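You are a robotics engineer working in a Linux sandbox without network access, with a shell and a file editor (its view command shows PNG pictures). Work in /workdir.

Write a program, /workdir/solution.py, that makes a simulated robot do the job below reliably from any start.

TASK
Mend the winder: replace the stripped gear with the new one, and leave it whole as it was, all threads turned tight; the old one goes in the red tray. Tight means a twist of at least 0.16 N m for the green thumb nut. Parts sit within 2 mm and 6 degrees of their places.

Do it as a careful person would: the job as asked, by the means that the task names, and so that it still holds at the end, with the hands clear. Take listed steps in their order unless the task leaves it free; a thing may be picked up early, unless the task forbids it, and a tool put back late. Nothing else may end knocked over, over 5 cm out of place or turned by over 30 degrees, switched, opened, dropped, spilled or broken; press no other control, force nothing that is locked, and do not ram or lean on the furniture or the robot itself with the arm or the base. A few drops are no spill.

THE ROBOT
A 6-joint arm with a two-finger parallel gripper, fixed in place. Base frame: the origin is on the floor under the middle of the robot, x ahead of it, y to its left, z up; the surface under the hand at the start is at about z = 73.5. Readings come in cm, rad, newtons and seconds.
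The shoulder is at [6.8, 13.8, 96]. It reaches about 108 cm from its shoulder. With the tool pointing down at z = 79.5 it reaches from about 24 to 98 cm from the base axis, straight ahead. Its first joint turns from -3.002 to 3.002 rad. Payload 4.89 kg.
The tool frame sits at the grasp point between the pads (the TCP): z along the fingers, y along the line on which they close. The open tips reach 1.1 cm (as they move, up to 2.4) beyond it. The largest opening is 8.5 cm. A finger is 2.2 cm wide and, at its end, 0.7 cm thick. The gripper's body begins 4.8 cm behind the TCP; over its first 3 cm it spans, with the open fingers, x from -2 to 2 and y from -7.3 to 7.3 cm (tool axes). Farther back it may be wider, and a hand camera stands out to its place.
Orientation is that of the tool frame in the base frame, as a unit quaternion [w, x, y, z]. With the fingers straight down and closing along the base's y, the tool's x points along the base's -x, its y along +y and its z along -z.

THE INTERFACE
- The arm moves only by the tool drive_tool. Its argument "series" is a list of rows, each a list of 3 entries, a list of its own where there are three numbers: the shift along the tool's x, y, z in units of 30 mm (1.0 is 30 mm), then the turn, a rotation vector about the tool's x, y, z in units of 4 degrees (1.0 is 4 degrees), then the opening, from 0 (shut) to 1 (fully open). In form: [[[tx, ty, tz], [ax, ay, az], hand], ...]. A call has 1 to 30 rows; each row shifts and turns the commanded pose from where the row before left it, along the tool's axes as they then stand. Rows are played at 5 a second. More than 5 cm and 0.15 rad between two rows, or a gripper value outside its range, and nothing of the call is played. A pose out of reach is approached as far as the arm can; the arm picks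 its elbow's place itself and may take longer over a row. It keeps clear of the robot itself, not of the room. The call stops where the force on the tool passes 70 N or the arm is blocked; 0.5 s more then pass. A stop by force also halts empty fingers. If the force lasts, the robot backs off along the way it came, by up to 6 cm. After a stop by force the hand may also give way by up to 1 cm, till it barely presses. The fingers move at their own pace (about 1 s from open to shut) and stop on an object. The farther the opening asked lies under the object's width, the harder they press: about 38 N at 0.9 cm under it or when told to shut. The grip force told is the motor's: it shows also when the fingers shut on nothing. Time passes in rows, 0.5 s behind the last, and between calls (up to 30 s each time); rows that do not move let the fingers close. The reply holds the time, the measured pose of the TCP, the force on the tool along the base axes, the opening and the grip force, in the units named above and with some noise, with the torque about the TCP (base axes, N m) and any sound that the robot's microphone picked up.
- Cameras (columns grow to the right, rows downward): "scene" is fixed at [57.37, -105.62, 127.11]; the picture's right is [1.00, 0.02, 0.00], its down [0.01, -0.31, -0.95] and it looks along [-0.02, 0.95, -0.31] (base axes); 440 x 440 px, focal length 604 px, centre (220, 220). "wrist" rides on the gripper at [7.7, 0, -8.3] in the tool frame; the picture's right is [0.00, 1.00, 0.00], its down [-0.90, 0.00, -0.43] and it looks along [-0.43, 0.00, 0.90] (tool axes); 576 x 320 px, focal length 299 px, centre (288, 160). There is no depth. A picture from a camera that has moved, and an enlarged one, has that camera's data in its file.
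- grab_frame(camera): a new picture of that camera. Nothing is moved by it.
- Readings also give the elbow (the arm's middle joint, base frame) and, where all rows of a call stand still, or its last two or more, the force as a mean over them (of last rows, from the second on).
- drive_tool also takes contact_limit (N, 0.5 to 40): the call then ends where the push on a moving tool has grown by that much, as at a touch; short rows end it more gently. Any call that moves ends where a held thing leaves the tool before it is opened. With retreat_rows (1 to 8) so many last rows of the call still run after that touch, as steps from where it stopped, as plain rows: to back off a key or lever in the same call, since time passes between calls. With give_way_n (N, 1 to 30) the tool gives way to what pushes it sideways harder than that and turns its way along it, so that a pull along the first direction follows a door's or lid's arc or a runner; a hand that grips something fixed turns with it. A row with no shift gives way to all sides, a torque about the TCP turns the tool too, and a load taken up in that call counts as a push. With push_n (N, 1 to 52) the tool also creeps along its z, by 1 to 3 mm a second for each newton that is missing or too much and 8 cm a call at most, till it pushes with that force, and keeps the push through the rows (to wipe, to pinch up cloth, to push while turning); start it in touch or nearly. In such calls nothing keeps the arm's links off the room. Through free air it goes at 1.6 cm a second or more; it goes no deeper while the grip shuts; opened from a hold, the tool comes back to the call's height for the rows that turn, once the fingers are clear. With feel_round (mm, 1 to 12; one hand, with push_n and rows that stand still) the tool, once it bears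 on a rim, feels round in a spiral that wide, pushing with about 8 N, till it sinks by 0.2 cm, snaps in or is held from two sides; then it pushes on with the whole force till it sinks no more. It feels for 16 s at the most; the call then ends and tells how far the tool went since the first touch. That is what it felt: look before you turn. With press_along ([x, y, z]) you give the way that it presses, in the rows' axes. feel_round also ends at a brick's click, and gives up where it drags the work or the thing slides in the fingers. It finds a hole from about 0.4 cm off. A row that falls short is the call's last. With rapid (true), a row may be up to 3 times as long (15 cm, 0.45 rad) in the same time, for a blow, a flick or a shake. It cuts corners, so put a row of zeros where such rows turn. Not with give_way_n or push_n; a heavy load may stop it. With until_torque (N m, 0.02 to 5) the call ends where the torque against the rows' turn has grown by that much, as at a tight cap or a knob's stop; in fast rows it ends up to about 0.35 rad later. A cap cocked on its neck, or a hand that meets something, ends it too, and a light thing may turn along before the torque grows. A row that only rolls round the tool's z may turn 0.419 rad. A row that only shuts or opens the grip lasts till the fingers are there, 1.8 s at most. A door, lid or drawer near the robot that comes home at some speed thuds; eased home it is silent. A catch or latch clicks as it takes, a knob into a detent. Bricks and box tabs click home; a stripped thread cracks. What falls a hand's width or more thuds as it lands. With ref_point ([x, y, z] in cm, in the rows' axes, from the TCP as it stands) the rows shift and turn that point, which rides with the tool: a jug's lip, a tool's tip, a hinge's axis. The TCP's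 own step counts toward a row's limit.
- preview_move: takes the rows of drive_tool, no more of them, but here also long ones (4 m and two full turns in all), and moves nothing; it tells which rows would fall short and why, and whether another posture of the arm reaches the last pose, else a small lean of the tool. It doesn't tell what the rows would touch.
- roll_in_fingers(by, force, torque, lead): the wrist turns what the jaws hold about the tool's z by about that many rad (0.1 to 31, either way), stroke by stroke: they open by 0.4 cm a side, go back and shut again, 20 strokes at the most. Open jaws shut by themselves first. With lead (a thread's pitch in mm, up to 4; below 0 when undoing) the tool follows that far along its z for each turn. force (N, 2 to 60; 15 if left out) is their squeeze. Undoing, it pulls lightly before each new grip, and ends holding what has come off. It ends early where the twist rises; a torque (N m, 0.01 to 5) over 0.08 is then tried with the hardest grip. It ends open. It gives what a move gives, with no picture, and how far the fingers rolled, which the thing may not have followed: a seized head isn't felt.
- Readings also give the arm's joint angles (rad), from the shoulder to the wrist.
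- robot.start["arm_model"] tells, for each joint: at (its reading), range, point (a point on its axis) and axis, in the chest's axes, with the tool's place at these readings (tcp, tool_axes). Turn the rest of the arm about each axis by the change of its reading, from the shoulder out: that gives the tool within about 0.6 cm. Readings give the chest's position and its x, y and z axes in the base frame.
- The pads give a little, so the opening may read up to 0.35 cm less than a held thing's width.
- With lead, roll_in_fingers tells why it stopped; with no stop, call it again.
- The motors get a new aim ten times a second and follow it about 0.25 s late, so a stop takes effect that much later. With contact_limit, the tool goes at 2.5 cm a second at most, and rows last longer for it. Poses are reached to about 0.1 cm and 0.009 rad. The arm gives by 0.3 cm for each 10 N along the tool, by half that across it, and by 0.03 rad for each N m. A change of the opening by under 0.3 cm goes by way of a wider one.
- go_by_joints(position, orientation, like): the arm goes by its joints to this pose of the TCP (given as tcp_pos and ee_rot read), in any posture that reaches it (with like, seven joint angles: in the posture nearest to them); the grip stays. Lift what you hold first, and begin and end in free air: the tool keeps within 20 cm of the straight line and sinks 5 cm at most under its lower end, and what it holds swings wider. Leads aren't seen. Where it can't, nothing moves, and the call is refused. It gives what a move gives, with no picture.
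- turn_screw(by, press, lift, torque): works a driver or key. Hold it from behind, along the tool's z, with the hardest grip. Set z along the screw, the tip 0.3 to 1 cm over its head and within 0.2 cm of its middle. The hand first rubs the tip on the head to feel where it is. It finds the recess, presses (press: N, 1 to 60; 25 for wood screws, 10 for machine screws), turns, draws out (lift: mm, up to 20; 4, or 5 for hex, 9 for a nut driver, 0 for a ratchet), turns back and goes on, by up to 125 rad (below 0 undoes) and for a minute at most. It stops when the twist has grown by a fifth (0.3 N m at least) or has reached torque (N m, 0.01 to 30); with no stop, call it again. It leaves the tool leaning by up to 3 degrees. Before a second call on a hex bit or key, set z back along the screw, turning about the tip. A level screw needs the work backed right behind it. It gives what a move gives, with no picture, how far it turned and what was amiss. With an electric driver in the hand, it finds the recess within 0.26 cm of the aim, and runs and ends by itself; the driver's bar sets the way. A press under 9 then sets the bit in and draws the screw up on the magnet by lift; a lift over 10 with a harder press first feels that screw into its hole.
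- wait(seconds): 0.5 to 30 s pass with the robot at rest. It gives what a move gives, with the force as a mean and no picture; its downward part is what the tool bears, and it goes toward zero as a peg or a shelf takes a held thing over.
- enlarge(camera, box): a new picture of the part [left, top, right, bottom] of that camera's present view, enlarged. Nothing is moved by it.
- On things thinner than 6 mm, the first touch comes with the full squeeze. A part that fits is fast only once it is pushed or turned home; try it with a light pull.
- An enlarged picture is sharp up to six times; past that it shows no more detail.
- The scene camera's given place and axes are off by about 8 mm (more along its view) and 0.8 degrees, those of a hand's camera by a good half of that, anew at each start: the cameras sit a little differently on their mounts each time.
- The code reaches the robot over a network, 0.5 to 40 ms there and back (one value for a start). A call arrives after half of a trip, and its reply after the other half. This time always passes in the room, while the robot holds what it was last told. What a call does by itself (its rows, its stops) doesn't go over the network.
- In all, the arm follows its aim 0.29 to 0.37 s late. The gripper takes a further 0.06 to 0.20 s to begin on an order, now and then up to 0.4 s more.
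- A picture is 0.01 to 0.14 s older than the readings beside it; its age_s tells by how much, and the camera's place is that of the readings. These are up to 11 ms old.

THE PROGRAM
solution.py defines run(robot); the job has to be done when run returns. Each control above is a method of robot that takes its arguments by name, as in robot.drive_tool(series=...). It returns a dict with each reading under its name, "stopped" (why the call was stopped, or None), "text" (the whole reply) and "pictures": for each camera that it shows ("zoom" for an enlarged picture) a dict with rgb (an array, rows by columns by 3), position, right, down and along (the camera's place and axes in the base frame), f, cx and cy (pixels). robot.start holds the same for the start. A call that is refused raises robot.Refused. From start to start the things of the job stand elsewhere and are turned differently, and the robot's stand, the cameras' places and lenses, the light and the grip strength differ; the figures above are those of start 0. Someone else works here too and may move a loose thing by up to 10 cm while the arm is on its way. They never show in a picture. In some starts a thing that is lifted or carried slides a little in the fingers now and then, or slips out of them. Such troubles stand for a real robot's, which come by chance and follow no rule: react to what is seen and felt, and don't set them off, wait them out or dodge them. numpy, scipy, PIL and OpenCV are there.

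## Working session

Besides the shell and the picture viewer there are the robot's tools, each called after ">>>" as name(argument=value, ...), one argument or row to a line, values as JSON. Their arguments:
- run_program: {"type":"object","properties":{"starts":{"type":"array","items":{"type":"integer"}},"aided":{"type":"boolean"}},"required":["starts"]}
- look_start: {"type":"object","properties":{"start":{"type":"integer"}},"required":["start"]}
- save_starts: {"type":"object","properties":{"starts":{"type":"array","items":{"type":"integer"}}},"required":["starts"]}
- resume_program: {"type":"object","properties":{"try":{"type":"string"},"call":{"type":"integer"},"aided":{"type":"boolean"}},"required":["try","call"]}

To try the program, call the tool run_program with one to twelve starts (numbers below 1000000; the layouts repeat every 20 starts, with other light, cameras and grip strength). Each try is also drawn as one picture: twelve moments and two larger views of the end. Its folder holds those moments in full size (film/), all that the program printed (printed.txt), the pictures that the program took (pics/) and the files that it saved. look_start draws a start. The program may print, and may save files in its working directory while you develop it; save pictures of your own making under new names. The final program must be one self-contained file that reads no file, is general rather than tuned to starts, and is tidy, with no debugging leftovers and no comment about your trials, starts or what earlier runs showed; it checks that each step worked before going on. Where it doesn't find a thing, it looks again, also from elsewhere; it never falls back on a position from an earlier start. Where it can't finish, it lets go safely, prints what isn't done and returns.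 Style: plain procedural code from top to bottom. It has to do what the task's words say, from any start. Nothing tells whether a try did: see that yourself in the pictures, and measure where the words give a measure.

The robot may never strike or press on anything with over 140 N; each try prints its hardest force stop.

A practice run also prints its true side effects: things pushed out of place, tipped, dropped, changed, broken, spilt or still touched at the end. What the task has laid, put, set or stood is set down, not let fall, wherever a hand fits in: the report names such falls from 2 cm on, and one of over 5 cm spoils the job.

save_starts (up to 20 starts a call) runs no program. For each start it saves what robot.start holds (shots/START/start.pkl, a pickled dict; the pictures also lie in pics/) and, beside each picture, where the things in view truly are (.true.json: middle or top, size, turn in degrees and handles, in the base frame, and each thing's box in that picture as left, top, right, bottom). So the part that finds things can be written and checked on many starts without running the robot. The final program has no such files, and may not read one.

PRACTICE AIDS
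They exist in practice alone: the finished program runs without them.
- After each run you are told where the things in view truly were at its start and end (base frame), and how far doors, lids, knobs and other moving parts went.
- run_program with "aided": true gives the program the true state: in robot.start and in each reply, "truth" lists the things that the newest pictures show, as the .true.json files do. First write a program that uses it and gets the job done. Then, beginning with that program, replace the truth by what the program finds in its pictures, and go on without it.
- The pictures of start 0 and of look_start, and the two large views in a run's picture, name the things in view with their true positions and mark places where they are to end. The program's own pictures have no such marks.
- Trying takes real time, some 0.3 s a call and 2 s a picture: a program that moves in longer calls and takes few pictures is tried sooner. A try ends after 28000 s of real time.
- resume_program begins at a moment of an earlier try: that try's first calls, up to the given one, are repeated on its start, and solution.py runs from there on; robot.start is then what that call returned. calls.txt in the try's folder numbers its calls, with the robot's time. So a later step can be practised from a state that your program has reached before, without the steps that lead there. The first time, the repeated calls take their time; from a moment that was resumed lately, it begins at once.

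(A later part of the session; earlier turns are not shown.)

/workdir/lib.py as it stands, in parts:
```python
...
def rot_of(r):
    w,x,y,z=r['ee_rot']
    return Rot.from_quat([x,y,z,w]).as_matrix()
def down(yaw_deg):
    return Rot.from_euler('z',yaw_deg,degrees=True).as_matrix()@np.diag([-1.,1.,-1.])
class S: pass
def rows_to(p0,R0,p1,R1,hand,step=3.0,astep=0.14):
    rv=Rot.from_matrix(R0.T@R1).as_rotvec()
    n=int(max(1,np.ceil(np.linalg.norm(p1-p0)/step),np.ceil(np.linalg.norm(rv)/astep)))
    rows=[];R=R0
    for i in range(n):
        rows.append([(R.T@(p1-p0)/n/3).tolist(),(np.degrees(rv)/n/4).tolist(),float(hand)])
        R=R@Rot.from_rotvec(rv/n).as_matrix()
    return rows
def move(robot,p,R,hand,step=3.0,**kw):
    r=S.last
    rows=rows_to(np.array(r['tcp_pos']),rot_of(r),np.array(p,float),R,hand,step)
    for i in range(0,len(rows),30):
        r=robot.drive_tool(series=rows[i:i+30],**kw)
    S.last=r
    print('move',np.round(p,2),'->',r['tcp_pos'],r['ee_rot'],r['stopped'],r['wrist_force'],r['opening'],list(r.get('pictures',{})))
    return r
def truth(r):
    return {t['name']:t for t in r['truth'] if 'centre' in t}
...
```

>>> run_program(
  starts=[0],
  aided=true,
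)

```text
start 0: the program ran to its end; ended at 11 s after 15 calls; force stops 0; side effects: none; picture: runs/002_start0/film.png
truly, at the start (base frame, cm): new gear middle [73.4, -8.7, 74.8], turned -101.0 degrees; string drum middle [56.4, 2.7, 80.5], turned -45.0 degrees; hand crank middle [56.1, 3.0, 83.6], turned -45.0 degrees; green thumb nut middle [56.4, 2.7, 83.5], turned -45.0 degrees; stripped gear middle [56.4, 2.7, 77.8], turned -45.0 degrees; red tray top [47.9, 25.3, 73.9], turned -45.0 degrees; red tray middle [47.9, 25.3, 74.9], turned -45.0 degrees; winder leaflet middle [73.6, 26.3, 86.8], turned -49.0 degrees
truly, at the end (base frame, cm): new gear middle [73.4, -8.7, 74.8], turned -101.0 degrees; string drum middle [56.4, 2.7, 80.5], turned -45.0 degrees; hand crank middle [56.1, 3.0, 83.6], turned -45.0 degrees; green thumb nut middle [56.4, 2.7, 83.5], turned -45.0 degrees; stripped gear middle [56.4, 2.7, 77.8], turned -45.0 degrees; red tray top [47.9, 25.3, 73.9], turned -45.0 degrees; winder leaflet middle [73.6, 26.3, 86.8], turned -49.0 degrees; red tray middle [47.9, 25.3, 74.9], turned -45.0 degrees
.7, 74.8], 'size': [6.4, 6.4, 2.6], 'yaw': -101.0, 'tilt': 0, 'foot_top_z': [73.5, 76.1]}, {'name': 'string drum', 'centre': [56.4, 2.7, 80.5], 'size': [4.2, 4.2, 4.0], 'yaw': -45.0, 'tilt': 0, 'foot_top_z': [78.5, 82.5]}, {'name': 'hand crank', 'centre': [56.1, 3.0, 83.6], 'size': [11.2, 3.0, 3.4], 'yaw': -45.0, 'tilt': 0, 'foot_top_z': [81.9, 85.3]}, {'name': 'green thumb nut', 'centre': [56.4, 2.7, 83.5], 'size': [2.6, 2.6, 1.5], 'yaw': -45.0, 'tilt': 0, 'foot_top_z': [82.8, 84.3]}, {'name': 'stripped gear', 'centre': [56.4, 2.7, 77.8], 'size': [6.4, 6.4, 2.6], 'yaw': -45.0, 'tilt': 0, 'foot_top_z': [76.5, 79.1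]}, {'name': 'red tray', 'top': [47.9, 25.3, 73.9], 'size': [12.0, 10.0], 'yaw': -45.0}, {'name': 'red tray', 'centre': [47.9, 25.3, 74.9], 'size': [13.0, 11.0, 2.8], 'yaw': -45.0, 'tilt': 0, 'foot_top_z': [73.5, 76.3]}, {'name': 'winder leaflet', 'centre': [73.6, 26.3, 86.8], 'size': [42.0, 19.3, 26.5], 'yaw': -49.0, 'tilt': 0, 'foot_top_z': [73.5, 100.0]}]
2.35 times; it has an f, cx and cy of its own
{'position': array([  57.37, -105.62,  127.11]), 'right': array([0.9998, 0.0179, 0.    ]), 'down': array([ 0.0056, -0.3107, -0.9505]), 'along': array([-0.0171,  0.9503, -0.3108]), 'f': 1422.2, 'cx': 21.2, 'cy': 236.5, 'age_s': 0.044} (440, 440, 3)
move [56.4  2.7 90. ] -> [56.4, 2.79, 90.04] [0.0, -0.383, 0.924, -0.001] None [-0.1, 0.0, 0.7] 8.52 []
clock: 2.7
tcp_pos: [56.4, 2.79, 90.04]
ee_rot: [0.0, -0.383, 0.924, -0.001]
wrist_force: [-0.1, 0.0, 0.7]
wrist_torque: [-0.01, 0.01, -0.02]
opening: 8.52
finger_force: 0.0
joint angles: [-0.213, 0.175, 0.0, 2.044, 2.22, 1.573, -0.998]
elbow: [13.43, -0.78, 137.85]
joints allow a turn about the tool's z of: [4.014, -1.92]
chest position: [0.0, 0.01, 96.0]
chest axes: [[1.0, -0.0001, 0.0], [0.0001, 1.0, -0.0001], [0.0, 0.0001, 1.0]]
taken
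{'position': array([50.86, -2.61, 98.3 ]), 'right': array([-0.7072,  0.707 , -0.0031]), 'down': array([0.6375, 0.6396, 0.4295]), 'along': array([ 0.3057,  0.3018, -0.9031]), 'f': 598.1, 'cx': 288.0, 'cy': 200.0, 'age_s': 0.031} (320, 576, 3)
move [73.4 -8.7 90. ] -> [73.55, -8.8, 89.89] [-0.001, -0.383, 0.924, 0.0] None [0.4, -0.7, 0.1] 8.52 []
move [73.4 -8.7 80. ] -> [73.46, -8.59, 80.16] [0.002, -0.383, 0.924, 0.003] None [0.6, 0.4, -1.2] 8.52 []
move [ 56.4   2.7 100. ] -> [56.28, 2.83, 99.6] [-0.001, -0.383, 0.924, -0.002] None [-0.2, -0.2, -0.1] 8.52 []
move [ 56.4   2.7 103. ] -> [56.28, 2.55, 103.33] [0.278, -0.364, 0.882, 0.112] None [0.1, -0.3, -0.1] 8.52 []
```

```bash
cd /workdir; ls -R runs/002_start0; cat runs/002_start0/calls.txt
```

```text
runs/002_start0:
calls.txt
film
film.png
pics
printed.txt
solution.py

runs/002_start0/film:
00_0s.png
01_0s.png
02_0s.png
03_6s.png
04_6s.png
05_6s.png
06_6s.png
07_6s.png
08_6s.png
09_11s.png
10_11s.png
11_11s.png

runs/002_start0/pics:
000_scene.json
000_scene.png
000_wrist.json
000_wrist.png
001_zoom.json
001_zoom.png
002_zoom.json
002_zoom.png
003_zoom.json
003_zoom.png
005_wrist.json
005_wrist.png
006_zoom.json
006_zoom.png
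010_wrist.json
010_wrist.png
011_zoom.json
011_zoom.png
014_wrist.json
014_wrist.png
015_zoom.json
015_zoom.png
016_zoom.json
016_zoom.png
1 0.0 s enlarge
2 0.1 s enlarge
3 0.1 s enlarge
4 2.7 s drive_tool
5 2.7 s grab_frame
6 2.8 s enlarge
7 4.8 s drive_tool
8 6.2 s drive_tool
9 6.3 s grab_frame
10 6.3 s enlarge
11 8.9 s drive_tool
12 10.6 s drive_tool
13 10.6 s grab_frame
14 10.6 s enlarge
15 10.6 s enlarge
```

View /workdir/runs/002_start0/film.png

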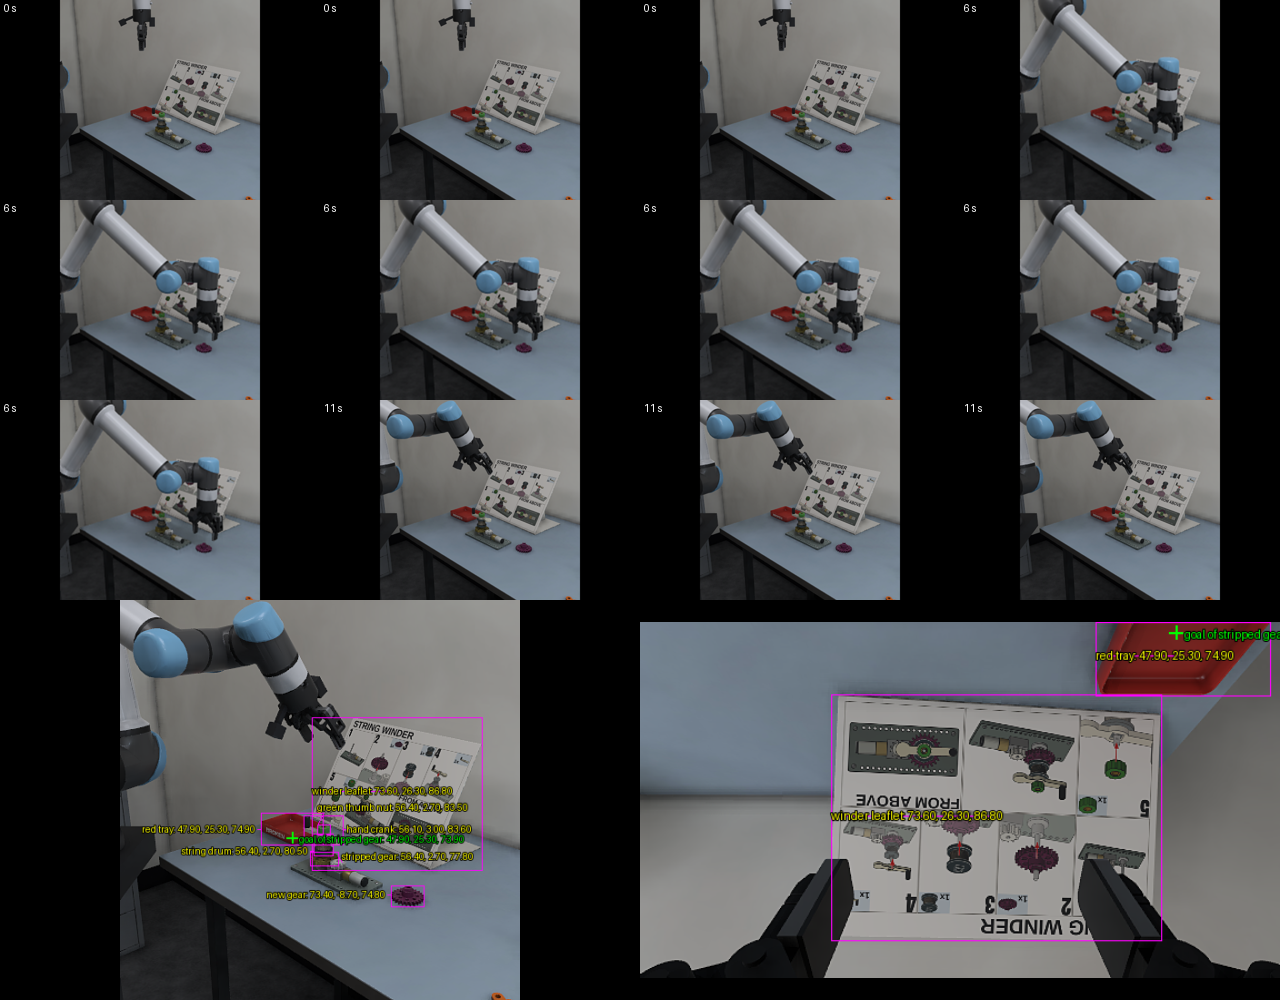

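```bash
cd /workdir; cat > mos.py <<'EOF'
import sys, cv2, numpy as np
def mos(out, files, cols=3, scale=1.0, label=True):
    ims=[cv2.imread(f) for f in files]
    ims=[cv2.resize(i,None,fx=scale,fy=scale,interpolation=cv2.INTER_CUBIC if scale>1 else cv2.INTER_AREA) for i in ims]
    H=max(i.shape[0] for i in ims);W=max(i.shape[1] for i in ims)
    rows=(len(ims)+cols-1)//cols
    M=np.zeros((rows*H,cols*W,3),np.uint8)
    for k,(i,f) in enumerate(zip(ims,files)):
        y,x=k//cols*H,k%cols*W
        M[y:y+i.shape[0],x:x+i.shape[1]]=i
        if label: cv2.putText(M,f.replace('runs/','').replace('/pics','').replace('.png','')[-34:],(x+3,y+12),0,0.42,(0,255,255),1)
    cv2.imwrite(out,M)
if __name__=='__main__':
    mos(sys.argv[1],sys.argv[4:],int(sys.argv[2]),float(sys.argv[3]))
EOF
P=runs/002_start0/pics; python3 mos.py v/a.png 3 1.4 $P/00[123]_zoom.png; python3 mos.py v/b.png 2 1.5 $P/005_wrist.png $P/006_zoom.png $P/010_wrist.png $P/011_zoom.png $P/015_zoom.png $P/016_zoom.png
```

```text
(no output)
```

View /workdir/v/a.png

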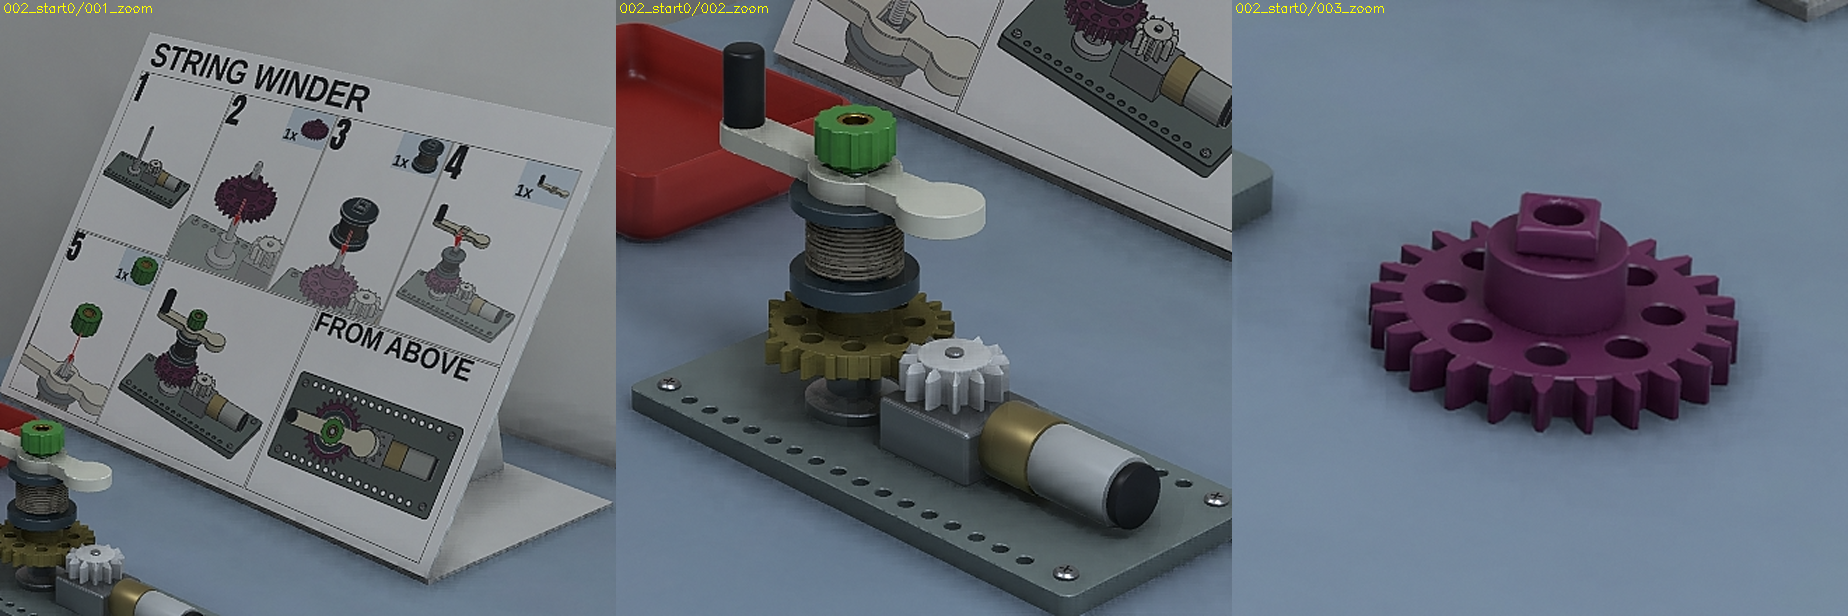

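View /workdir/v/b.png

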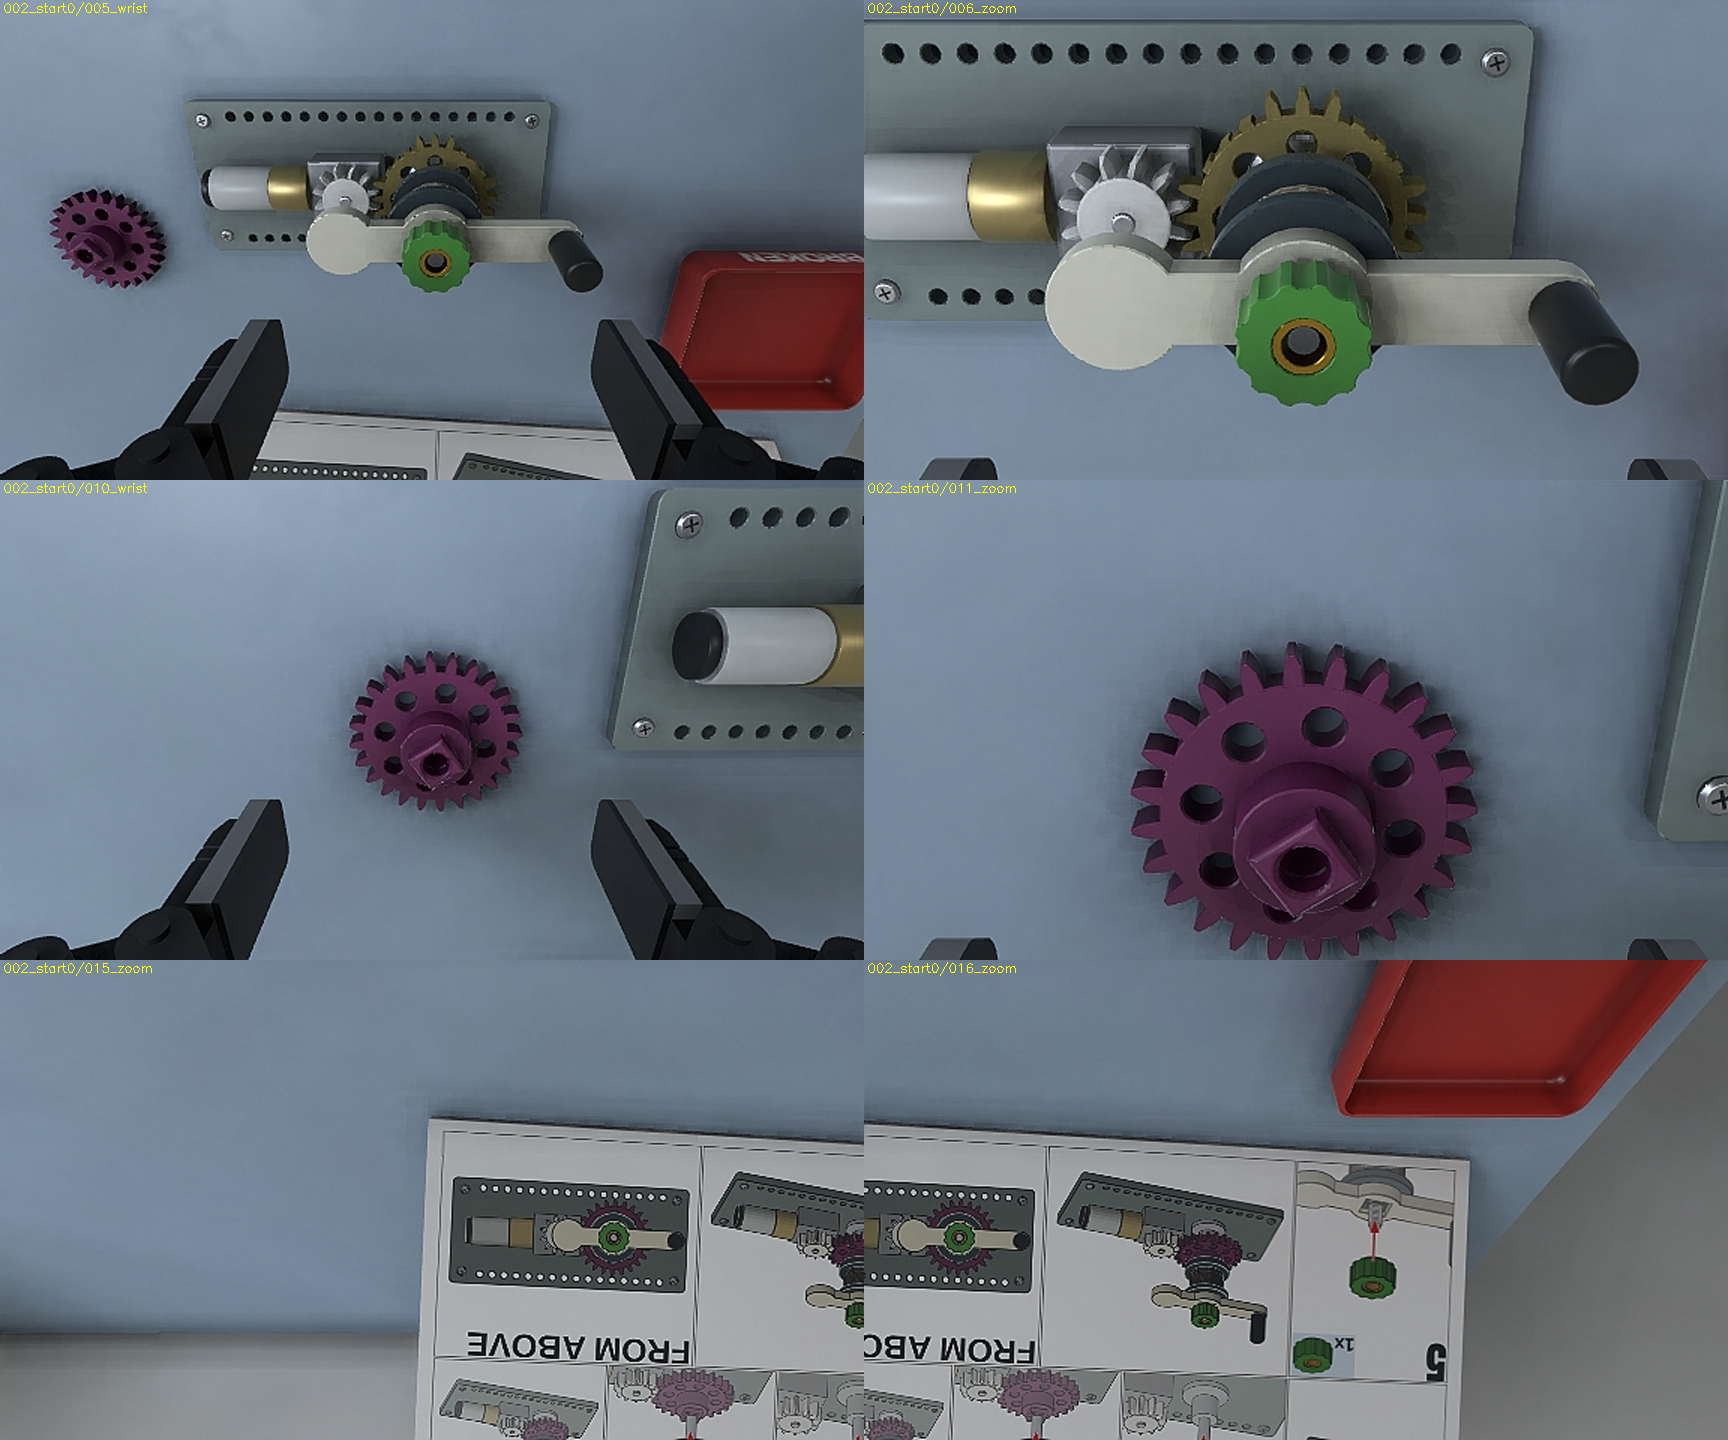

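```bash
cd /workdir; cat lib.py > solution.py; cat >> solution.py <<'EOF'

def show(tag,r):
    S.last=r
    print(tag,r['clock'],r['tcp_pos'],np.round(np.degrees(Rot.from_matrix(rot_of(r)@down(45).T).as_rotvec()),2),r['wrist_force'],r['wrist_torque'],r['opening'],r['finger_force'],r['stopped'])
def run(robot):
    S.last=robot.start
    for b in ([265,150,310,215],[295,155,340,220],[330,160,385,230],[215,185,260,250]):
        robot.enlarge(camera='scene',box=b)
    c=np.array([56.4,2.7,0])
    r=move(robot,c+[0,0,92],down(45),1)
    for i in range(3): show('wait',robot.wait(seconds=0.5))
    Z=[[0,0,0],[0,0,0],1.0]
    for i in range(3): show('zero',robot.drive_tool(series=[Z]))
    for i in range(3): show('x+1mm',robot.drive_tool(series=[[[1/30,0,0],[0,0,0],1.0]]))
    for i in range(3): show('x-1mm',robot.drive_tool(series=[[[-1/30,0,0],[0,0,0],1.0]]))
    show('x+9',robot.drive_tool(series=[[[1,0,0],[0,0,0],1.0]]*3))
    show('x-9',robot.drive_tool(series=[[[-1,0,0],[0,0,0],1.0]]*3))
    show('wait',robot.wait(seconds=1))
    show('y+9',robot.drive_tool(series=[[[0,1,0],[0,0,0],1.0]]*3))
    show('y-9',robot.drive_tool(series=[[[0,-1,0],[0,0,0],1.0]]*3))
    show('wait',robot.wait(seconds=1))
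    show('z+90',robot.drive_tool(series=[[[0,0,0],[0,0,5],1.0]]*4))
    show('wait',robot.wait(seconds=1))
    show('z-90',robot.drive_tool(series=[[[0,0,0],[0,0,-5],1.0]]*4))
    show('wait',robot.wait(seconds=1))
    t=c+[-2,-13,0]
    move(robot,t+[0,0,92],down(45),1)
    for h in (1.0,0.75,0.5,0.3,0.0):
        move(robot,t+[0,0,77],down(45),h)
        show('h',robot.drive_tool(series=[[[0,0,0],[0,0,0],h]]*3))
        r=robot.drive_tool(series=[[[0,0,0.1/3],[0,0,0],h]]*30,contact_limit=3); show('touch',r); print(r['text'])
        show('wait',robot.wait(seconds=1))
        robot.grab_frame(camera='wrist')
    move(robot,t+[0,0,85],down(45),1)
EOF
```

```text
(no output)
```

>>> run_program(
  starts=[0],
)

```text
start 0: the program ran to its end; ended at 72 s after 54 calls; force stops 0; side effects: none; picture: runs/003_start0/film.png
truly, at the start (base frame, cm): new gear middle [73.4, -8.7, 74.8], turned -101.0 degrees; string drum middle [56.4, 2.7, 80.5], turned -45.0 degrees; hand crank middle [56.1, 3.0, 83.6], turned -45.0 degrees; green thumb nut middle [56.4, 2.7, 83.5], turned -45.0 degrees; stripped gear middle [56.4, 2.7, 77.8], turned -45.0 degrees; red tray top [47.9, 25.3, 73.9], turned -45.0 degrees; red tray middle [47.9, 25.3, 74.9], turned -45.0 degrees; winder leaflet middle [73.6, 26.3, 86.8], turned -49.0 degrees
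truly, at the end (base frame, cm): new gear middle [73.4, -8.7, 74.8], turned -101.0 degrees; string drum middle [56.4, 2.7, 80.5], turned -45.0 degrees; hand crank middle [56.1, 3.0, 83.6], turned -45.0 degrees; green thumb nut middle [56.4, 2.7, 83.5], turned -45.0 degrees; stripped gear middle [56.4, 2.7, 77.8], turned -45.0 degrees; red tray middle [47.9, 25.3, 74.9], turned -45.0 degrees; winder leaflet middle [73.6, 26.3, 86.8], turned -49.0 degrees; rack cross middle [83.3, -42.6, 74.7], turned -37.0 degrees
ot
wait 55.1 [54.42, -10.28, 75.71] [-0.19  0.17  0.18] [0.0, -0.4, 0.8] [0.0, 0.01, 0.03] 4.23 0.1 None
move [ 54.4 -10.3  77. ] -> [54.33, -10.36, 76.98] [0.004, -0.384, 0.923, 0.002] None [0.0, 0.8, -0.3] 2.53 []
h 57.8 [54.33, -10.36, 76.98] [ 0.39 -0.34  0.28] [-0.3, 0.4, -0.4] [0.01, 0.05, 0.02] 2.53 0.2 None
touch 61.0 [54.42, -10.27, 75.91] [ 0.24 -0.27  0.28] [0.0, 1.0, 0.5] [0.02, 0.04, -0.03] 2.53 0.1 stopped in row 14: the force on the tool changed by as much as was asked; the commanded pose now lies on the row's line, as far along as the tool got
clock: 61.0
tcp_pos: [54.42, -10.27, 75.91]
ee_rot: [0.003, -0.385, 0.923, 0.001]
wrist_force: [0.0, 1.0, 0.5]
wrist_torque: [0.02, 0.04, -0.03]
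opening: 2.53
finger_force: 0.1
joint angles: [-0.487, 0.449, 0.0, 2.183, 2.634, 1.564, -1.278]
elbow: [22.75, -7.93, 134.27]
joints allow a turn about the tool's z of: [4.189, -1.745]
chest position: [0.0, 0.0, 96.0]
chest axes: [[1.0, 0.0, 0.0], [0.0, 1.0, 0.0], [0.0, 0.0, 1.0]]
stopped in row 14: the force on the tool changed by as much as was asked; the commanded pose now lies on the row's line, as far along as the tool got
wait 62.6 [54.43, -10.27, 75.91] [ 0.39 -0.34  0.28] [0.7, -0.7, 0.4] [0.0, 0.02, 0.06] 2.53 0.1 None
move [ 54.4 -10.3  77. ] -> [54.35, -10.4, 76.96] [-0.002, -0.38, 0.925, -0.001] None [-0.1, 0.0, 0.4] 0.0 []
h 65.3 [54.35, -10.4, 76.96] [-0.19  0.17 -0.33] [-0.2, 0.4, 0.7] [0.0, -0.01, 0.01] 0.0 26.9 None
touch 68.5 [54.47, -10.38, 75.89] [-0.19  0.17 -0.33] [-0.1, -0.7, 0.2] [-0.01, 0.0, 0.02] 0.0 27.5 stopped in row 14: the force on the tool changed by as much as was asked; the commanded pose now lies on the row's line, as far along as the tool got
clock: 68.5
tcp_pos: [54.47, -10.38, 75.89]
ee_rot: [-0.002, -0.38, 0.925, -0.001]
wrist_force: [-0.1, -0.7, 0.2]
wrist_torque: [-0.01, 0.0, 0.02]
opening: 0.0
finger_force: 27.5
joint angles: [-0.483, 0.45, 0.0, 2.178, 2.627, 1.574, -1.264]
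elbow: [22.84, -8.01, 134.29]
joints allow a turn about the tool's z of: [4.189, -1.745]
chest position: [0.0, 0.0, 96.0]
chest axes: [[1.0, 0.0, 0.0], [0.0, 1.0, 0.0], [0.0, 0.0, 1.0]]
stopped in row 14: the force on the tool changed by as much as was asked; the commanded pose now lies on the row's line, as far along as the tool got
wait 70.0 [54.47, -10.37, 75.89] [-0.19  0.17 -0.23] [0.2, -0.3, -0.7] [0.0, -0.01, -0.02] 0.0 27.6 None
move [ 54.4 -10.3  85. ] -> [54.19, -10.18, 85.08] [0.001, -0.384, 0.923, -0.003] None [-0.2, 0.2, -0.1] 8.53 []
```

```bash
cd /workdir; grep -E '^(move|wait|zero|x|y|z|h |touch)' runs/003_start0/printed.txt | cut -c1-150;  P=runs/003_start0/pics; python3 mos.py v/a.png 4 1 $P/00[1234]_zoom.png
```

```text
move [56.4  2.7 92. ] -> [56.43, 2.76, 92.09] [0.001, -0.383, 0.924, 0.001] None [0.0, -0.1, 0.6] 8.52 []
wait 3.4 [56.41, 2.73, 92.08] [ 0.04 -0.11 -0.08] [0.0, -1.2, -0.5] [0.01, -0.02, 0.01] 8.52 0.1 None
wait 4.4 [56.41, 2.73, 92.08] [ 0.04 -0.11 -0.08] [-0.5, -0.3, -0.3] [0.02, 0.04, -0.03] 8.52 0.0 None
wait 5.4 [56.41, 2.73, 92.08] [ 0.04 -0.11 -0.08] [-0.5, 0.8, 0.5] [-0.01, 0.01, -0.02] 8.52 0.1 None
zero 6.2 [56.41, 2.73, 92.08] [ 0.04 -0.11 -0.08] [0.6, -0.5, -0.6] [0.02, -0.02, -0.03] 8.52 0.0 None
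zero 7.0 [56.41, 2.73, 92.08] [ 0.04 -0.11 -0.08] [0.6, -0.3, -0.7] [0.0, 0.01, 0.0] 8.52 0.0 None
zero 7.9 [56.41, 2.73, 92.08] [ 0.04 -0.11 -0.08] [0.3, 0.9, 1.1] [0.01, -0.01, 0.0] 8.52 0.1 None
x+1mm 8.7 [56.31, 2.72, 92.09] [ 0.04 -0.11 -0.08] [-0.6, 0.1, -0.4] [0.0, 0.0, 0.02] 8.52 0.0 None
x+1mm 9.5 [56.22, 2.62, 92.09] [ 0.04 -0.11 -0.08] [0.0, -0.2, 0.5] [0.02, -0.01, 0.0] 8.52 0.1 None
x+1mm 10.4 [56.21, 2.5, 92.09] [ 0.04 -0.11 -0.08] [-0.4, 0.1, -0.9] [-0.01, 0.0, 0.05] 8.52 0.0 None
x-1mm 11.2 [56.21, 2.61, 92.1] [ 0.04 -0.11 -0.08] [-1.0, -0.1, 0.6] [-0.03, -0.03, -0.02] 8.52 0.0 None
x-1mm 12.1 [56.3, 2.74, 92.01] [ 0.04 -0.11 -0.08] [0.5, 0.0, -0.2] [-0.01, 0.03, 0.0] 8.52 0.1 None
x-1mm 12.9 [56.3, 2.74, 92.01] [ 0.04 -0.11 -0.08] [0.2, 0.7, 0.8] [0.0, -0.01, 0.01] 8.52 0.1 None
x+9 14.1 [49.97, -3.87, 92.14] [ 0.19 -0.17 -0.08] [0.1, 0.0, -0.9] [0.02, -0.04, 0.02] 8.52 0.0 None
x-9 15.3 [56.46, 2.75, 92.05] [-0.04  0.11 -0.08] [0.1, 0.5, 0.3] [-0.01, 0.0, 0.04] 8.52 0.0 None
wait 16.9 [56.43, 2.71, 92.06] [ 0.04 -0.11 -0.08] [0.3, -0.7, 0.2] [-0.03, -0.01, 0.01] 8.52 0.0 None
y+9 18.1 [49.83, 8.96, 91.92] [-0.06 -0.15 -0.08] [-0.1, 0.4, 0.1] [-0.02, 0.0, 0.01] 8.52 0.1 None
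y-9 19.3 [56.55, 2.87, 91.98] [ 0.21  0.09 -0.08] [-0.1, -0.7, -0.6] [0.01, 0.01, -0.03] 8.52 0.1 None
wait 20.8 [56.52, 2.89, 91.99] [ 0.04 -0.11 -0.08] [0.1, 0.1, 0.0] [0.02, 0.03, 0.01] 8.52 0.1 None
z+90 22.3 [56.51, 2.7, 92.01] [-7.000e-02 -1.600e-01 -8.017e+01] [0.3, 0.1, -0.5] [0.02, -0.01, -0.01] 8.52 0.0 None
wait 23.8 [56.51, 2.7, 92.01] [-1.100e-01 -5.000e-02 -7.991e+01] [0.1, -1.1, 0.0] [0.03, 0.02, 0.0] 8.52 0.0 None
z-90 25.2 [56.4, 2.73, 92.02] [ 0.19 -0.17  0.03] [0.1, -0.3, 1.0] [0.03, 0.02, -0.01] 8.52 0.1 None
wait 26.7 [56.4, 2.73, 92.02] [ 0.15 -0.06 -0.08] [-0.2, 1.3, -0.5] [0.01, -0.02, 0.04] 8.52 0.0 None
move [ 54.4 -10.3  92. ] -> [54.66, -10.48, 91.9] [0.002, -0.382, 0.924, 0.002] None [0.1, -0.5, -0.2] 8.52 []
move [ 54.4 -10.3  77. ] -> [54.24, -10.28, 77.11] [-0.001, -0.384, 0.923, -0.001] None [-0.1, 0.2, 0.1] 8.52 []
h 31.2 [54.23, -10.28, 77.14] [-0.15  0.06  0.28] [0.1, -0.6, 0.1] [0.03, 0.02, 0.0] 8.52 0.0 None
touch 37.5 [54.12, -10.21, 74.59] [-0.15  0.06  0.18] [-0.2, -0.1, 0.6] [0.01, 0.02, 0.0] 8.52 0.1 stopped in row 29: the force on the tool changed by
wait 39.0 [54.13, -10.21, 74.6] [-0.15  0.06  0.28] [1.0, 0.8, 0.6] [0.02, 0.01, 0.0] 8.52 0.2 None
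move [ 54.4 -10.3  77. ] -> [54.58, -10.2, 76.99] [-0.002, -0.381, 0.924, -0.002] None [-0.5, 0.2, -0.4] 6.47 []
h 41.7 [54.57, -10.2, 76.98] [-0.3   0.12 -0.18] [-0.5, 0.0, -0.4] [-0.01, 0.03, 0.0] 6.47 0.0 None
touch 46.0 [54.35, -10.39, 75.28] [-0.19  0.17 -0.18] [0.2, 0.4, 0.4] [0.03, 0.05, 0.01] 6.47 0.1 stopped in row 19: the force on the tool changed by 
wait 47.5 [54.35, -10.39, 75.28] [-0.19  0.17 -0.33] [0.1, 0.5, 0.6] [0.02, 0.03, -0.04] 6.47 0.8 None
move [ 54.4 -10.3  77. ] -> [54.42, -10.34, 76.95] [-0.002, -0.384, 0.923, -0.001] None [-1.1, -0.3, -0.4] 4.23 []
h 50.2 [54.41, -10.34, 76.95] [-0.19  0.17  0.18] [-0.4, 0.0, 0.2] [0.02, 0.01, 0.0] 4.23 0.0 None
touch 53.6 [54.42, -10.28, 75.71] [-0.19  0.17  0.18] [-0.3, 0.8, 0.5] [0.0, 0.02, -0.03] 4.23 0.3 stopped in row 14: the force on the tool changed by
wait 55.1 [54.42, -10.28, 75.71] [-0.19  0.17  0.18] [0.0, -0.4, 0.8] [0.0, 0.01, 0.03] 4.23 0.1 None
move [ 54.4 -10.3  77. ] -> [54.33, -10.36, 76.98] [0.004, -0.384, 0.923, 0.002] None [0.0, 0.8, -0.3] 2.53 []
h 57.8 [54.33, -10.36, 76.98] [ 0.39 -0.34  0.28] [-0.3, 0.4, -0.4] [0.01, 0.05, 0.02] 2.53 0.2 None
touch 61.0 [54.42, -10.27, 75.91] [ 0.24 -0.27  0.28] [0.0, 1.0, 0.5] [0.02, 0.04, -0.03] 2.53 0.1 stopped in row 14: the force on the tool changed by
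wait 62.6 [54.43, -10.27, 75.91] [ 0.39 -0.34  0.28] [0.7, -0.7, 0.4] [0.0, 0.02, 0.06] 2.53 0.1 None
move [ 54.4 -10.3  77. ] -> [54.35, -10.4, 76.96] [-0.002, -0.38, 0.925, -0.001] None [-0.1, 0.0, 0.4] 0.0 []
h 65.3 [54.35, -10.4, 76.96] [-0.19  0.17 -0.33] [-0.2, 0.4, 0.7] [0.0, -0.01, 0.01] 0.0 26.9 None
touch 68.5 [54.47, -10.38, 75.89] [-0.19  0.17 -0.33] [-0.1, -0.7, 0.2] [-0.01, 0.0, 0.02] 0.0 27.5 stopped in row 14: the force on the tool changed b
wait 70.0 [54.47, -10.37, 75.89] [-0.19  0.17 -0.23] [0.2, -0.3, -0.7] [0.0, -0.01, -0.02] 0.0 27.6 None
move [ 54.4 -10.3  85. ] -> [54.19, -10.18, 85.08] [0.001, -0.384, 0.923, -0.003] None [-0.2, 0.2, -0.1] 8.53 []
```

View /workdir/v/a.png

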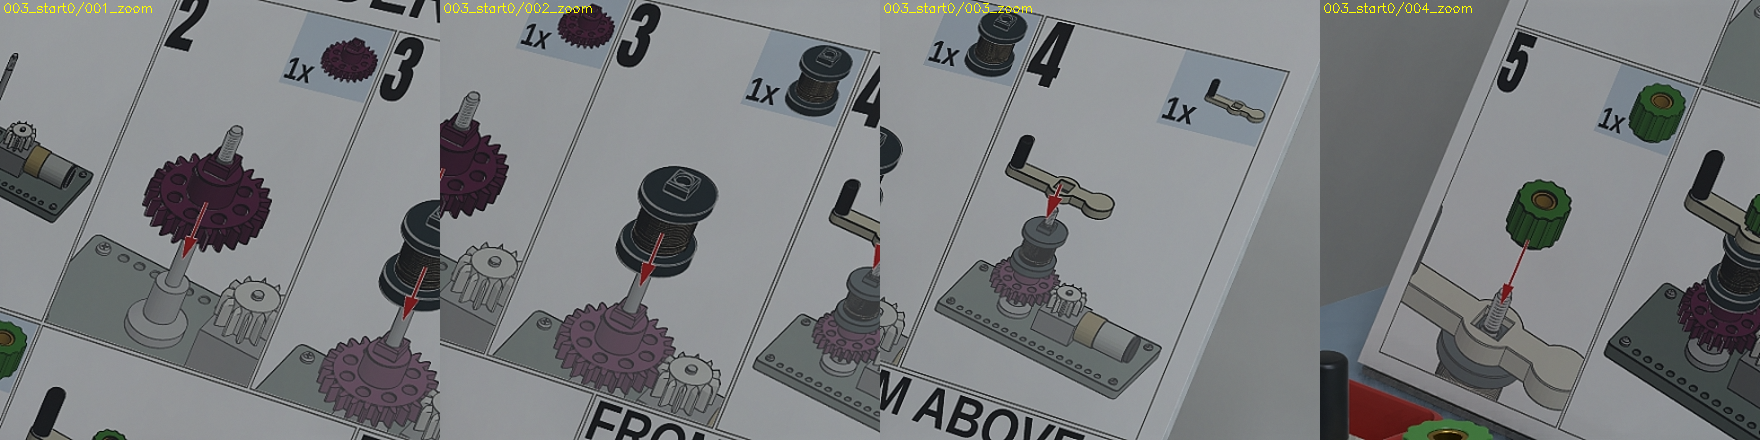

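```bash
cd /workdir; python3 -c "
import pickle,numpy as np
for s in range(20):
    d=pickle.load(open(f'shots/{s}/start.pkl','rb'));m=d['arm_model']
    w=d['pictures']['wrist']
    print(s,m['point'][0],np.round(w['position']-d['tcp_pos'],2),w['along'],w['right'])
"
cat >> lib.py <<'EOF'
def show(tag,r):
    S.last=r
    R=rot_of(r)
    yaw=np.degrees(np.arctan2(-R[1,0],-R[0,0]))
    print(tag,r['clock'],r['tcp_pos'],'yaw %.2f'%yaw,'lean',np.round(np.degrees(R[:2,2]),2),r['wrist_force'],r['wrist_torque'],r['opening'],r['finger_force'],r['stopped'])
    extra=[l for l in r['text'].split('\n') if l.split(':')[0] not in ('clock','tcp_pos','ee_rot','wrist_force','wrist_torque','opening','finger_force','joint angles','elbow','chest position','chest axes',"joints allow a turn about the tool's z of")]
    if extra: print('     ',extra)
    return r
def go(robot,p,R,hand,step=3.0,fine=2,**kw):
    for i in range(1+fine):
        r=S.last
        if i and np.linalg.norm(np.array(r['tcp_pos'])-p)<0.06: break
        rows=rows_to(np.array(r['tcp_pos']),rot_of(r),np.array(p,float),R,hand,step)
        for k in range(0,len(rows),30):
            S.last=robot.drive_tool(series=rows[k:k+30],**kw)
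        if S.last['stopped']: break
    return show('go %s'%np.round(p,2),S.last)
def grip(robot,h,n=1):
    return show('grip',robot.drive_tool(series=[[[0,0,0],[0,0,0],float(h)]]*n))
def zoomat(robot,P,half=3.0,cam='wrist'):
    p=robot.grab_frame(camera=cam)['pictures'][cam] if cam=='wrist' else robot.start['pictures']['scene']
    d=np.array(P)-p['position'];z=d@p['along']
    u,v=p['cx']+p['f']*(d@p['right'])/z,p['cy']+p['f']*(d@p['down'])/z
    h=half*p['f']/z;H,W=p['rgb'].shape[:2]
    return robot.enlarge(camera=cam,box=[int(max(0,u-h)),int(max(0,v-h)),int(min(W,u+h)),int(min(H,v+h))])['pictures']['zoom']
EOF
cat lib.py > solution.py; cat >> solution.py <<'EOF'

def run(robot):
    S.last=robot.start
    c=np.array([56.4,2.7,0])
    go(robot,c+[0,0,90],down(-45),0.5)
    go(robot,c+[0,0,85.5],down(-45),0.5,step=1.5)
    zoomat(robot,c+[0,0,84])
    grip(robot,0.25)
    zoomat(robot,c+[0,0,84])
    zoomat(robot,c+[0,0,84],4,'scene')
    for i in range(4):
        r=show('roll',robot.roll_in_fingers(by=-12.5,lead=-1.0,force=30))
        print({k:v for k,v in r.items() if k not in ('text','pictures','truth','arm_model')})
        zoomat(robot,c+[0,0,84],4,'scene')
        r=robot.grab_frame(camera='wrist')
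        print(truth(r).get('green thumb nut'))
        if S.last['finger_force']>3: break
EOF
```

```text
0 [6.0, 0.0, 0.0] [-7.8   0.    8.23] [ 0.4303 -0.     -0.9027] [-4.e-04  1.e+00 -2.e-04]
1 [6.0, 0.0, 0.0] [-7.71 -0.13  8.23] [ 4.304e-01 -5.000e-04 -9.026e-01] [ 5.e-04  1.e+00 -3.e-04]
2 [6.0, 0.0, 0.0] [-7.76  0.04  8.23] [ 4.295e-01 -4.000e-04 -9.031e-01] [-7.e-04  1.e+00 -7.e-04]
3 [6.0, 0.0, 0.0] [-7.79  0.02  8.26] [ 4.301e-01  5.000e-04 -9.028e-01] [-4.e-04  1.e+00  4.e-04]
4 [6.0, 0.0, 0.0] [-7.77  0.11  8.24] [ 4.289e-01 -2.000e-04 -9.034e-01] [-0.0018  1.     -0.0011]
5 [6.0, 0.0, 0.0] [-7.6   0.    8.25] [ 4.303e-01  9.000e-04 -9.027e-01] [-6.e-04  1.e+00  6.e-04]
6 [6.0, 0.0, 0.0] [-7.67  0.11  8.24] [ 4.296e-01  4.000e-04 -9.030e-01] [-1.6e-03  1.0e+00 -4.0e-04]
7 [6.0, 0.0, 0.0] [-7.68  0.11  8.26] [ 4.289e-01 -2.000e-04 -9.033e-01] [7.e-04 1.e+00 1.e-04]
8 [6.0, 0.0, 0.0] [-7.57  0.08  8.23] [ 4.305e-01 -6.000e-04 -9.026e-01] [-2.e-04  1.e+00 -9.e-04]
9 [6.0, 0.0, 0.0] [-7.56 -0.05  8.23] [ 0.4299  0.0016 -0.9029] [-4.0e-04  1.0e+00  1.6e-03]
10 [6.0, 0.0, 0.0] [-7.64 -0.07  8.22] [ 4.316e-01  2.000e-04 -9.020e-01] [-5.e-04  1.e+00  0.e+00]
11 [6.0, 0.0, 0.0] [-7.67  0.08  8.25] [ 4.305e-01  3.000e-04 -9.026e-01] [-2.e-04  1.e+00  3.e-04]
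12 [6.0, 0.0, 0.0] [-7.66  0.15  8.22] [ 4.311e-01  8.000e-04 -9.023e-01] [-6.e-04  1.e+00  6.e-04]
13 [6.0, 0.0, 0.0] [-7.8   0.03  8.23] [ 0.4309 -0.0019 -0.9024] [ 0.0021  1.     -0.0011]
14 [6.0, 0.0, 0.0] [-7.63  0.02  8.24] [ 4.300e-01  1.000e-04 -9.029e-01] [-1.e-04  1.e+00  2.e-04]
15 [6.0, 0.0, 0.0] [-7.62  0.06  8.25] [ 0.4292 -0.0015 -0.9033] [ 3.0e-04  1.0e+00 -1.6e-03]
16 [6.0, 0.0, 0.0] [-7.75  0.14  8.22] [ 4.294e-01 -8.000e-04 -9.031e-01] [-8.0e-04  1.0e+00 -1.3e-03]
17 [6.0, 0.0, 0.0] [-7.82  0.09  8.24] [ 0.4307 -0.0013 -0.9025] [-8.0e-04  1.0e+00 -1.8e-03]
18 [6.0, 0.0, 0.0] [-7.76 -0.06  8.23] [ 4.311e-01  2.000e-04 -9.022e-01] [-7.e-04  1.e+00 -1.e-04]
19 [6.0, 0.0, 0.0] [-7.79 -0.06  8.23] [ 0.4291  0.002  -0.9032] [-6.e-04  1.e+00  2.e-03]
```

>>> run_program(
  starts=[0],
  aided=true,
)

```text
start 0: the program ran to its end; ended at 219 s after 24 calls; force stops 0; side effects: tw nut is still touched; picture: runs/004_start0/film.png
truly, at the start (base frame, cm): new gear middle [73.4, -8.7, 74.8], turned -101.0 degrees; string drum middle [56.4, 2.7, 80.5], turned -45.0 degrees; hand crank middle [56.1, 3.0, 83.6], turned -45.0 degrees; green thumb nut middle [56.4, 2.7, 83.5], turned -45.0 degrees; stripped gear middle [56.4, 2.7, 77.8], turned -45.0 degrees; red tray top [47.9, 25.3, 73.9], turned -45.0 degrees; red tray middle [47.9, 25.3, 74.9], turned -45.0 degrees; winder leaflet middle [73.6, 26.3, 86.8], turned -49.0 degrees
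truly, at the end (base frame, cm): new gear middle [73.4, -8.7, 74.8], turned -101.0 degrees; string drum middle [56.4, 2.7, 80.5], turned -45.0 degrees; hand crank middle [56.1, 3.0, 83.6], turned -45.0 degrees; green thumb nut middle [56.4, 2.7, 84.8], turned 143.0 degrees; stripped gear middle [56.4, 2.7, 77.8], turned -45.0 degrees; red tray top [47.9, 25.3, 73.9], turned -45.0 degrees; red tray middle [47.9, 25.3, 74.9], turned -45.0 degrees; winder leaflet middle [73.6, 26.3, 86.8], turned -49.0 degrees
51 lean [ 0.31 -0.15] [0.0, 0.2, 0.1] [-0.04, 0.02, 0.01] 3.9 0.1 None
      ['mean force: [0.03, -0.25, 0.09]', 'fingers rolled: -12.497', 'strokes: 5']
{'stopped': None, 'clock': 137.1, 'tcp_pos': [56.46, 2.66, 86.05], 'ee_rot': [0.0, 0.893, -0.45, 0.003], 'wrist_force': [0.0, 0.2, 0.1], 'mean force': [0.03, -0.25, 0.09], 'wrist_torque': [-0.04, 0.02, 0.01], 'opening': 3.9, 'finger_force': 0.1, 'joint angles': [-0.215, 0.243, 0.0, 2.089, 2.339, 1.573, -2.423], 'elbow': [16.18, -1.62, 137.43], 'chest position': [0.0, 0.0, 96.0], 'chest axes': [[1.0, 0.0, 0.0], [0.0, 1.0, 0.0], [0.0, 0.0, 1.0]], 'fingers rolled': -12.497, 'strokes': 5}
{'name': 'green thumb nut', 'centre': [56.4, 2.7, 84.0], 'size': [2.6, 2.6, 1.5], 'yaw': -52.0, 'tilt': 0, 'foot_top_z': [83.3, 84.8]}
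roll 200.8 [56.43, 2.72, 86.37] yaw 122.36 lean [-0.3   0.17] [-0.5, 0.3, 0.3] [0.01, -0.03, 0.01] 3.9 0.0 None
      ['mean force: [-0.09, 0.02, -0.14]', 'fingers rolled: -12.497', 'strokes: 5']
{'stopped': None, 'clock': 200.8, 'tcp_pos': [56.43, 2.72, 86.37], 'ee_rot': [0.0, 0.876, -0.482, -0.003], 'wrist_force': [-0.5, 0.3, 0.3], 'mean force': [-0.09, 0.02, -0.14], 'wrist_torque': [0.01, -0.03, 0.01], 'opening': 3.9, 'finger_force': 0.0, 'joint angles': [-0.215, 0.239, 0.0, 2.079, 2.311, 1.571, -2.353], 'elbow': [15.93, -1.64, 137.05], 'chest position': [0.0, 0.0, 96.0], 'chest axes': [[1.0, 0.0, 0.0], [0.0, 1.0, 0.0], [0.0, 0.0, 1.0]], 'fingers rolled': -12.497, 'strokes': 5}
{'name': 'green thumb nut', 'centre': [56.4, 2.7, 84.3], 'size': [2.6, 2.6, 1.5], 'yaw': -56.0, 'tilt': 0, 'foot_top_z': [83.5, 85.0]}
roll 219.3 [56.44, 2.68, 86.95] yaw 142.44 lean [-0.61  0.33] [0.0, 0.3, -0.1] [-0.01, 0.01, 0.01] 2.63 38.1 it has come off its thread and is still held
      ['fingers rolled: -3.491', 'strokes: 2', 'stopped: it has come off its thread and is still held']
{'stopped': 'it has come off its thread and is still held', 'clock': 219.3, 'tcp_pos': [56.44, 2.68, 86.95], 'ee_rot': [-0.001, 0.947, -0.322, -0.006], 'wrist_force': [0.0, 0.3, -0.1], 'wrist_torque': [-0.01, 0.01, 0.01], 'opening': 2.63, 'finger_force': 38.1, 'joint angles': [-0.216, 0.23, 0.0, 2.068, 2.288, 1.567, -2.702], 'elbow': [15.68, -1.37, 137.55], 'chest position': [0.0, 0.0, 96.0], 'chest axes': [[1.0, 0.0, 0.0], [0.0, 1.0, 0.0], [0.0, 0.0, 1.0]], 'fingers rolled': -3.491, 'strokes': 2}
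{'name': 'green thumb nut', 'centre': [56.4, 2.7, 84.8], 'size': [2.6, 2.6, 1.5], 'yaw': 143.0, 'tilt': 1, 'foot_top_z': [84.0, 85.6]}
```

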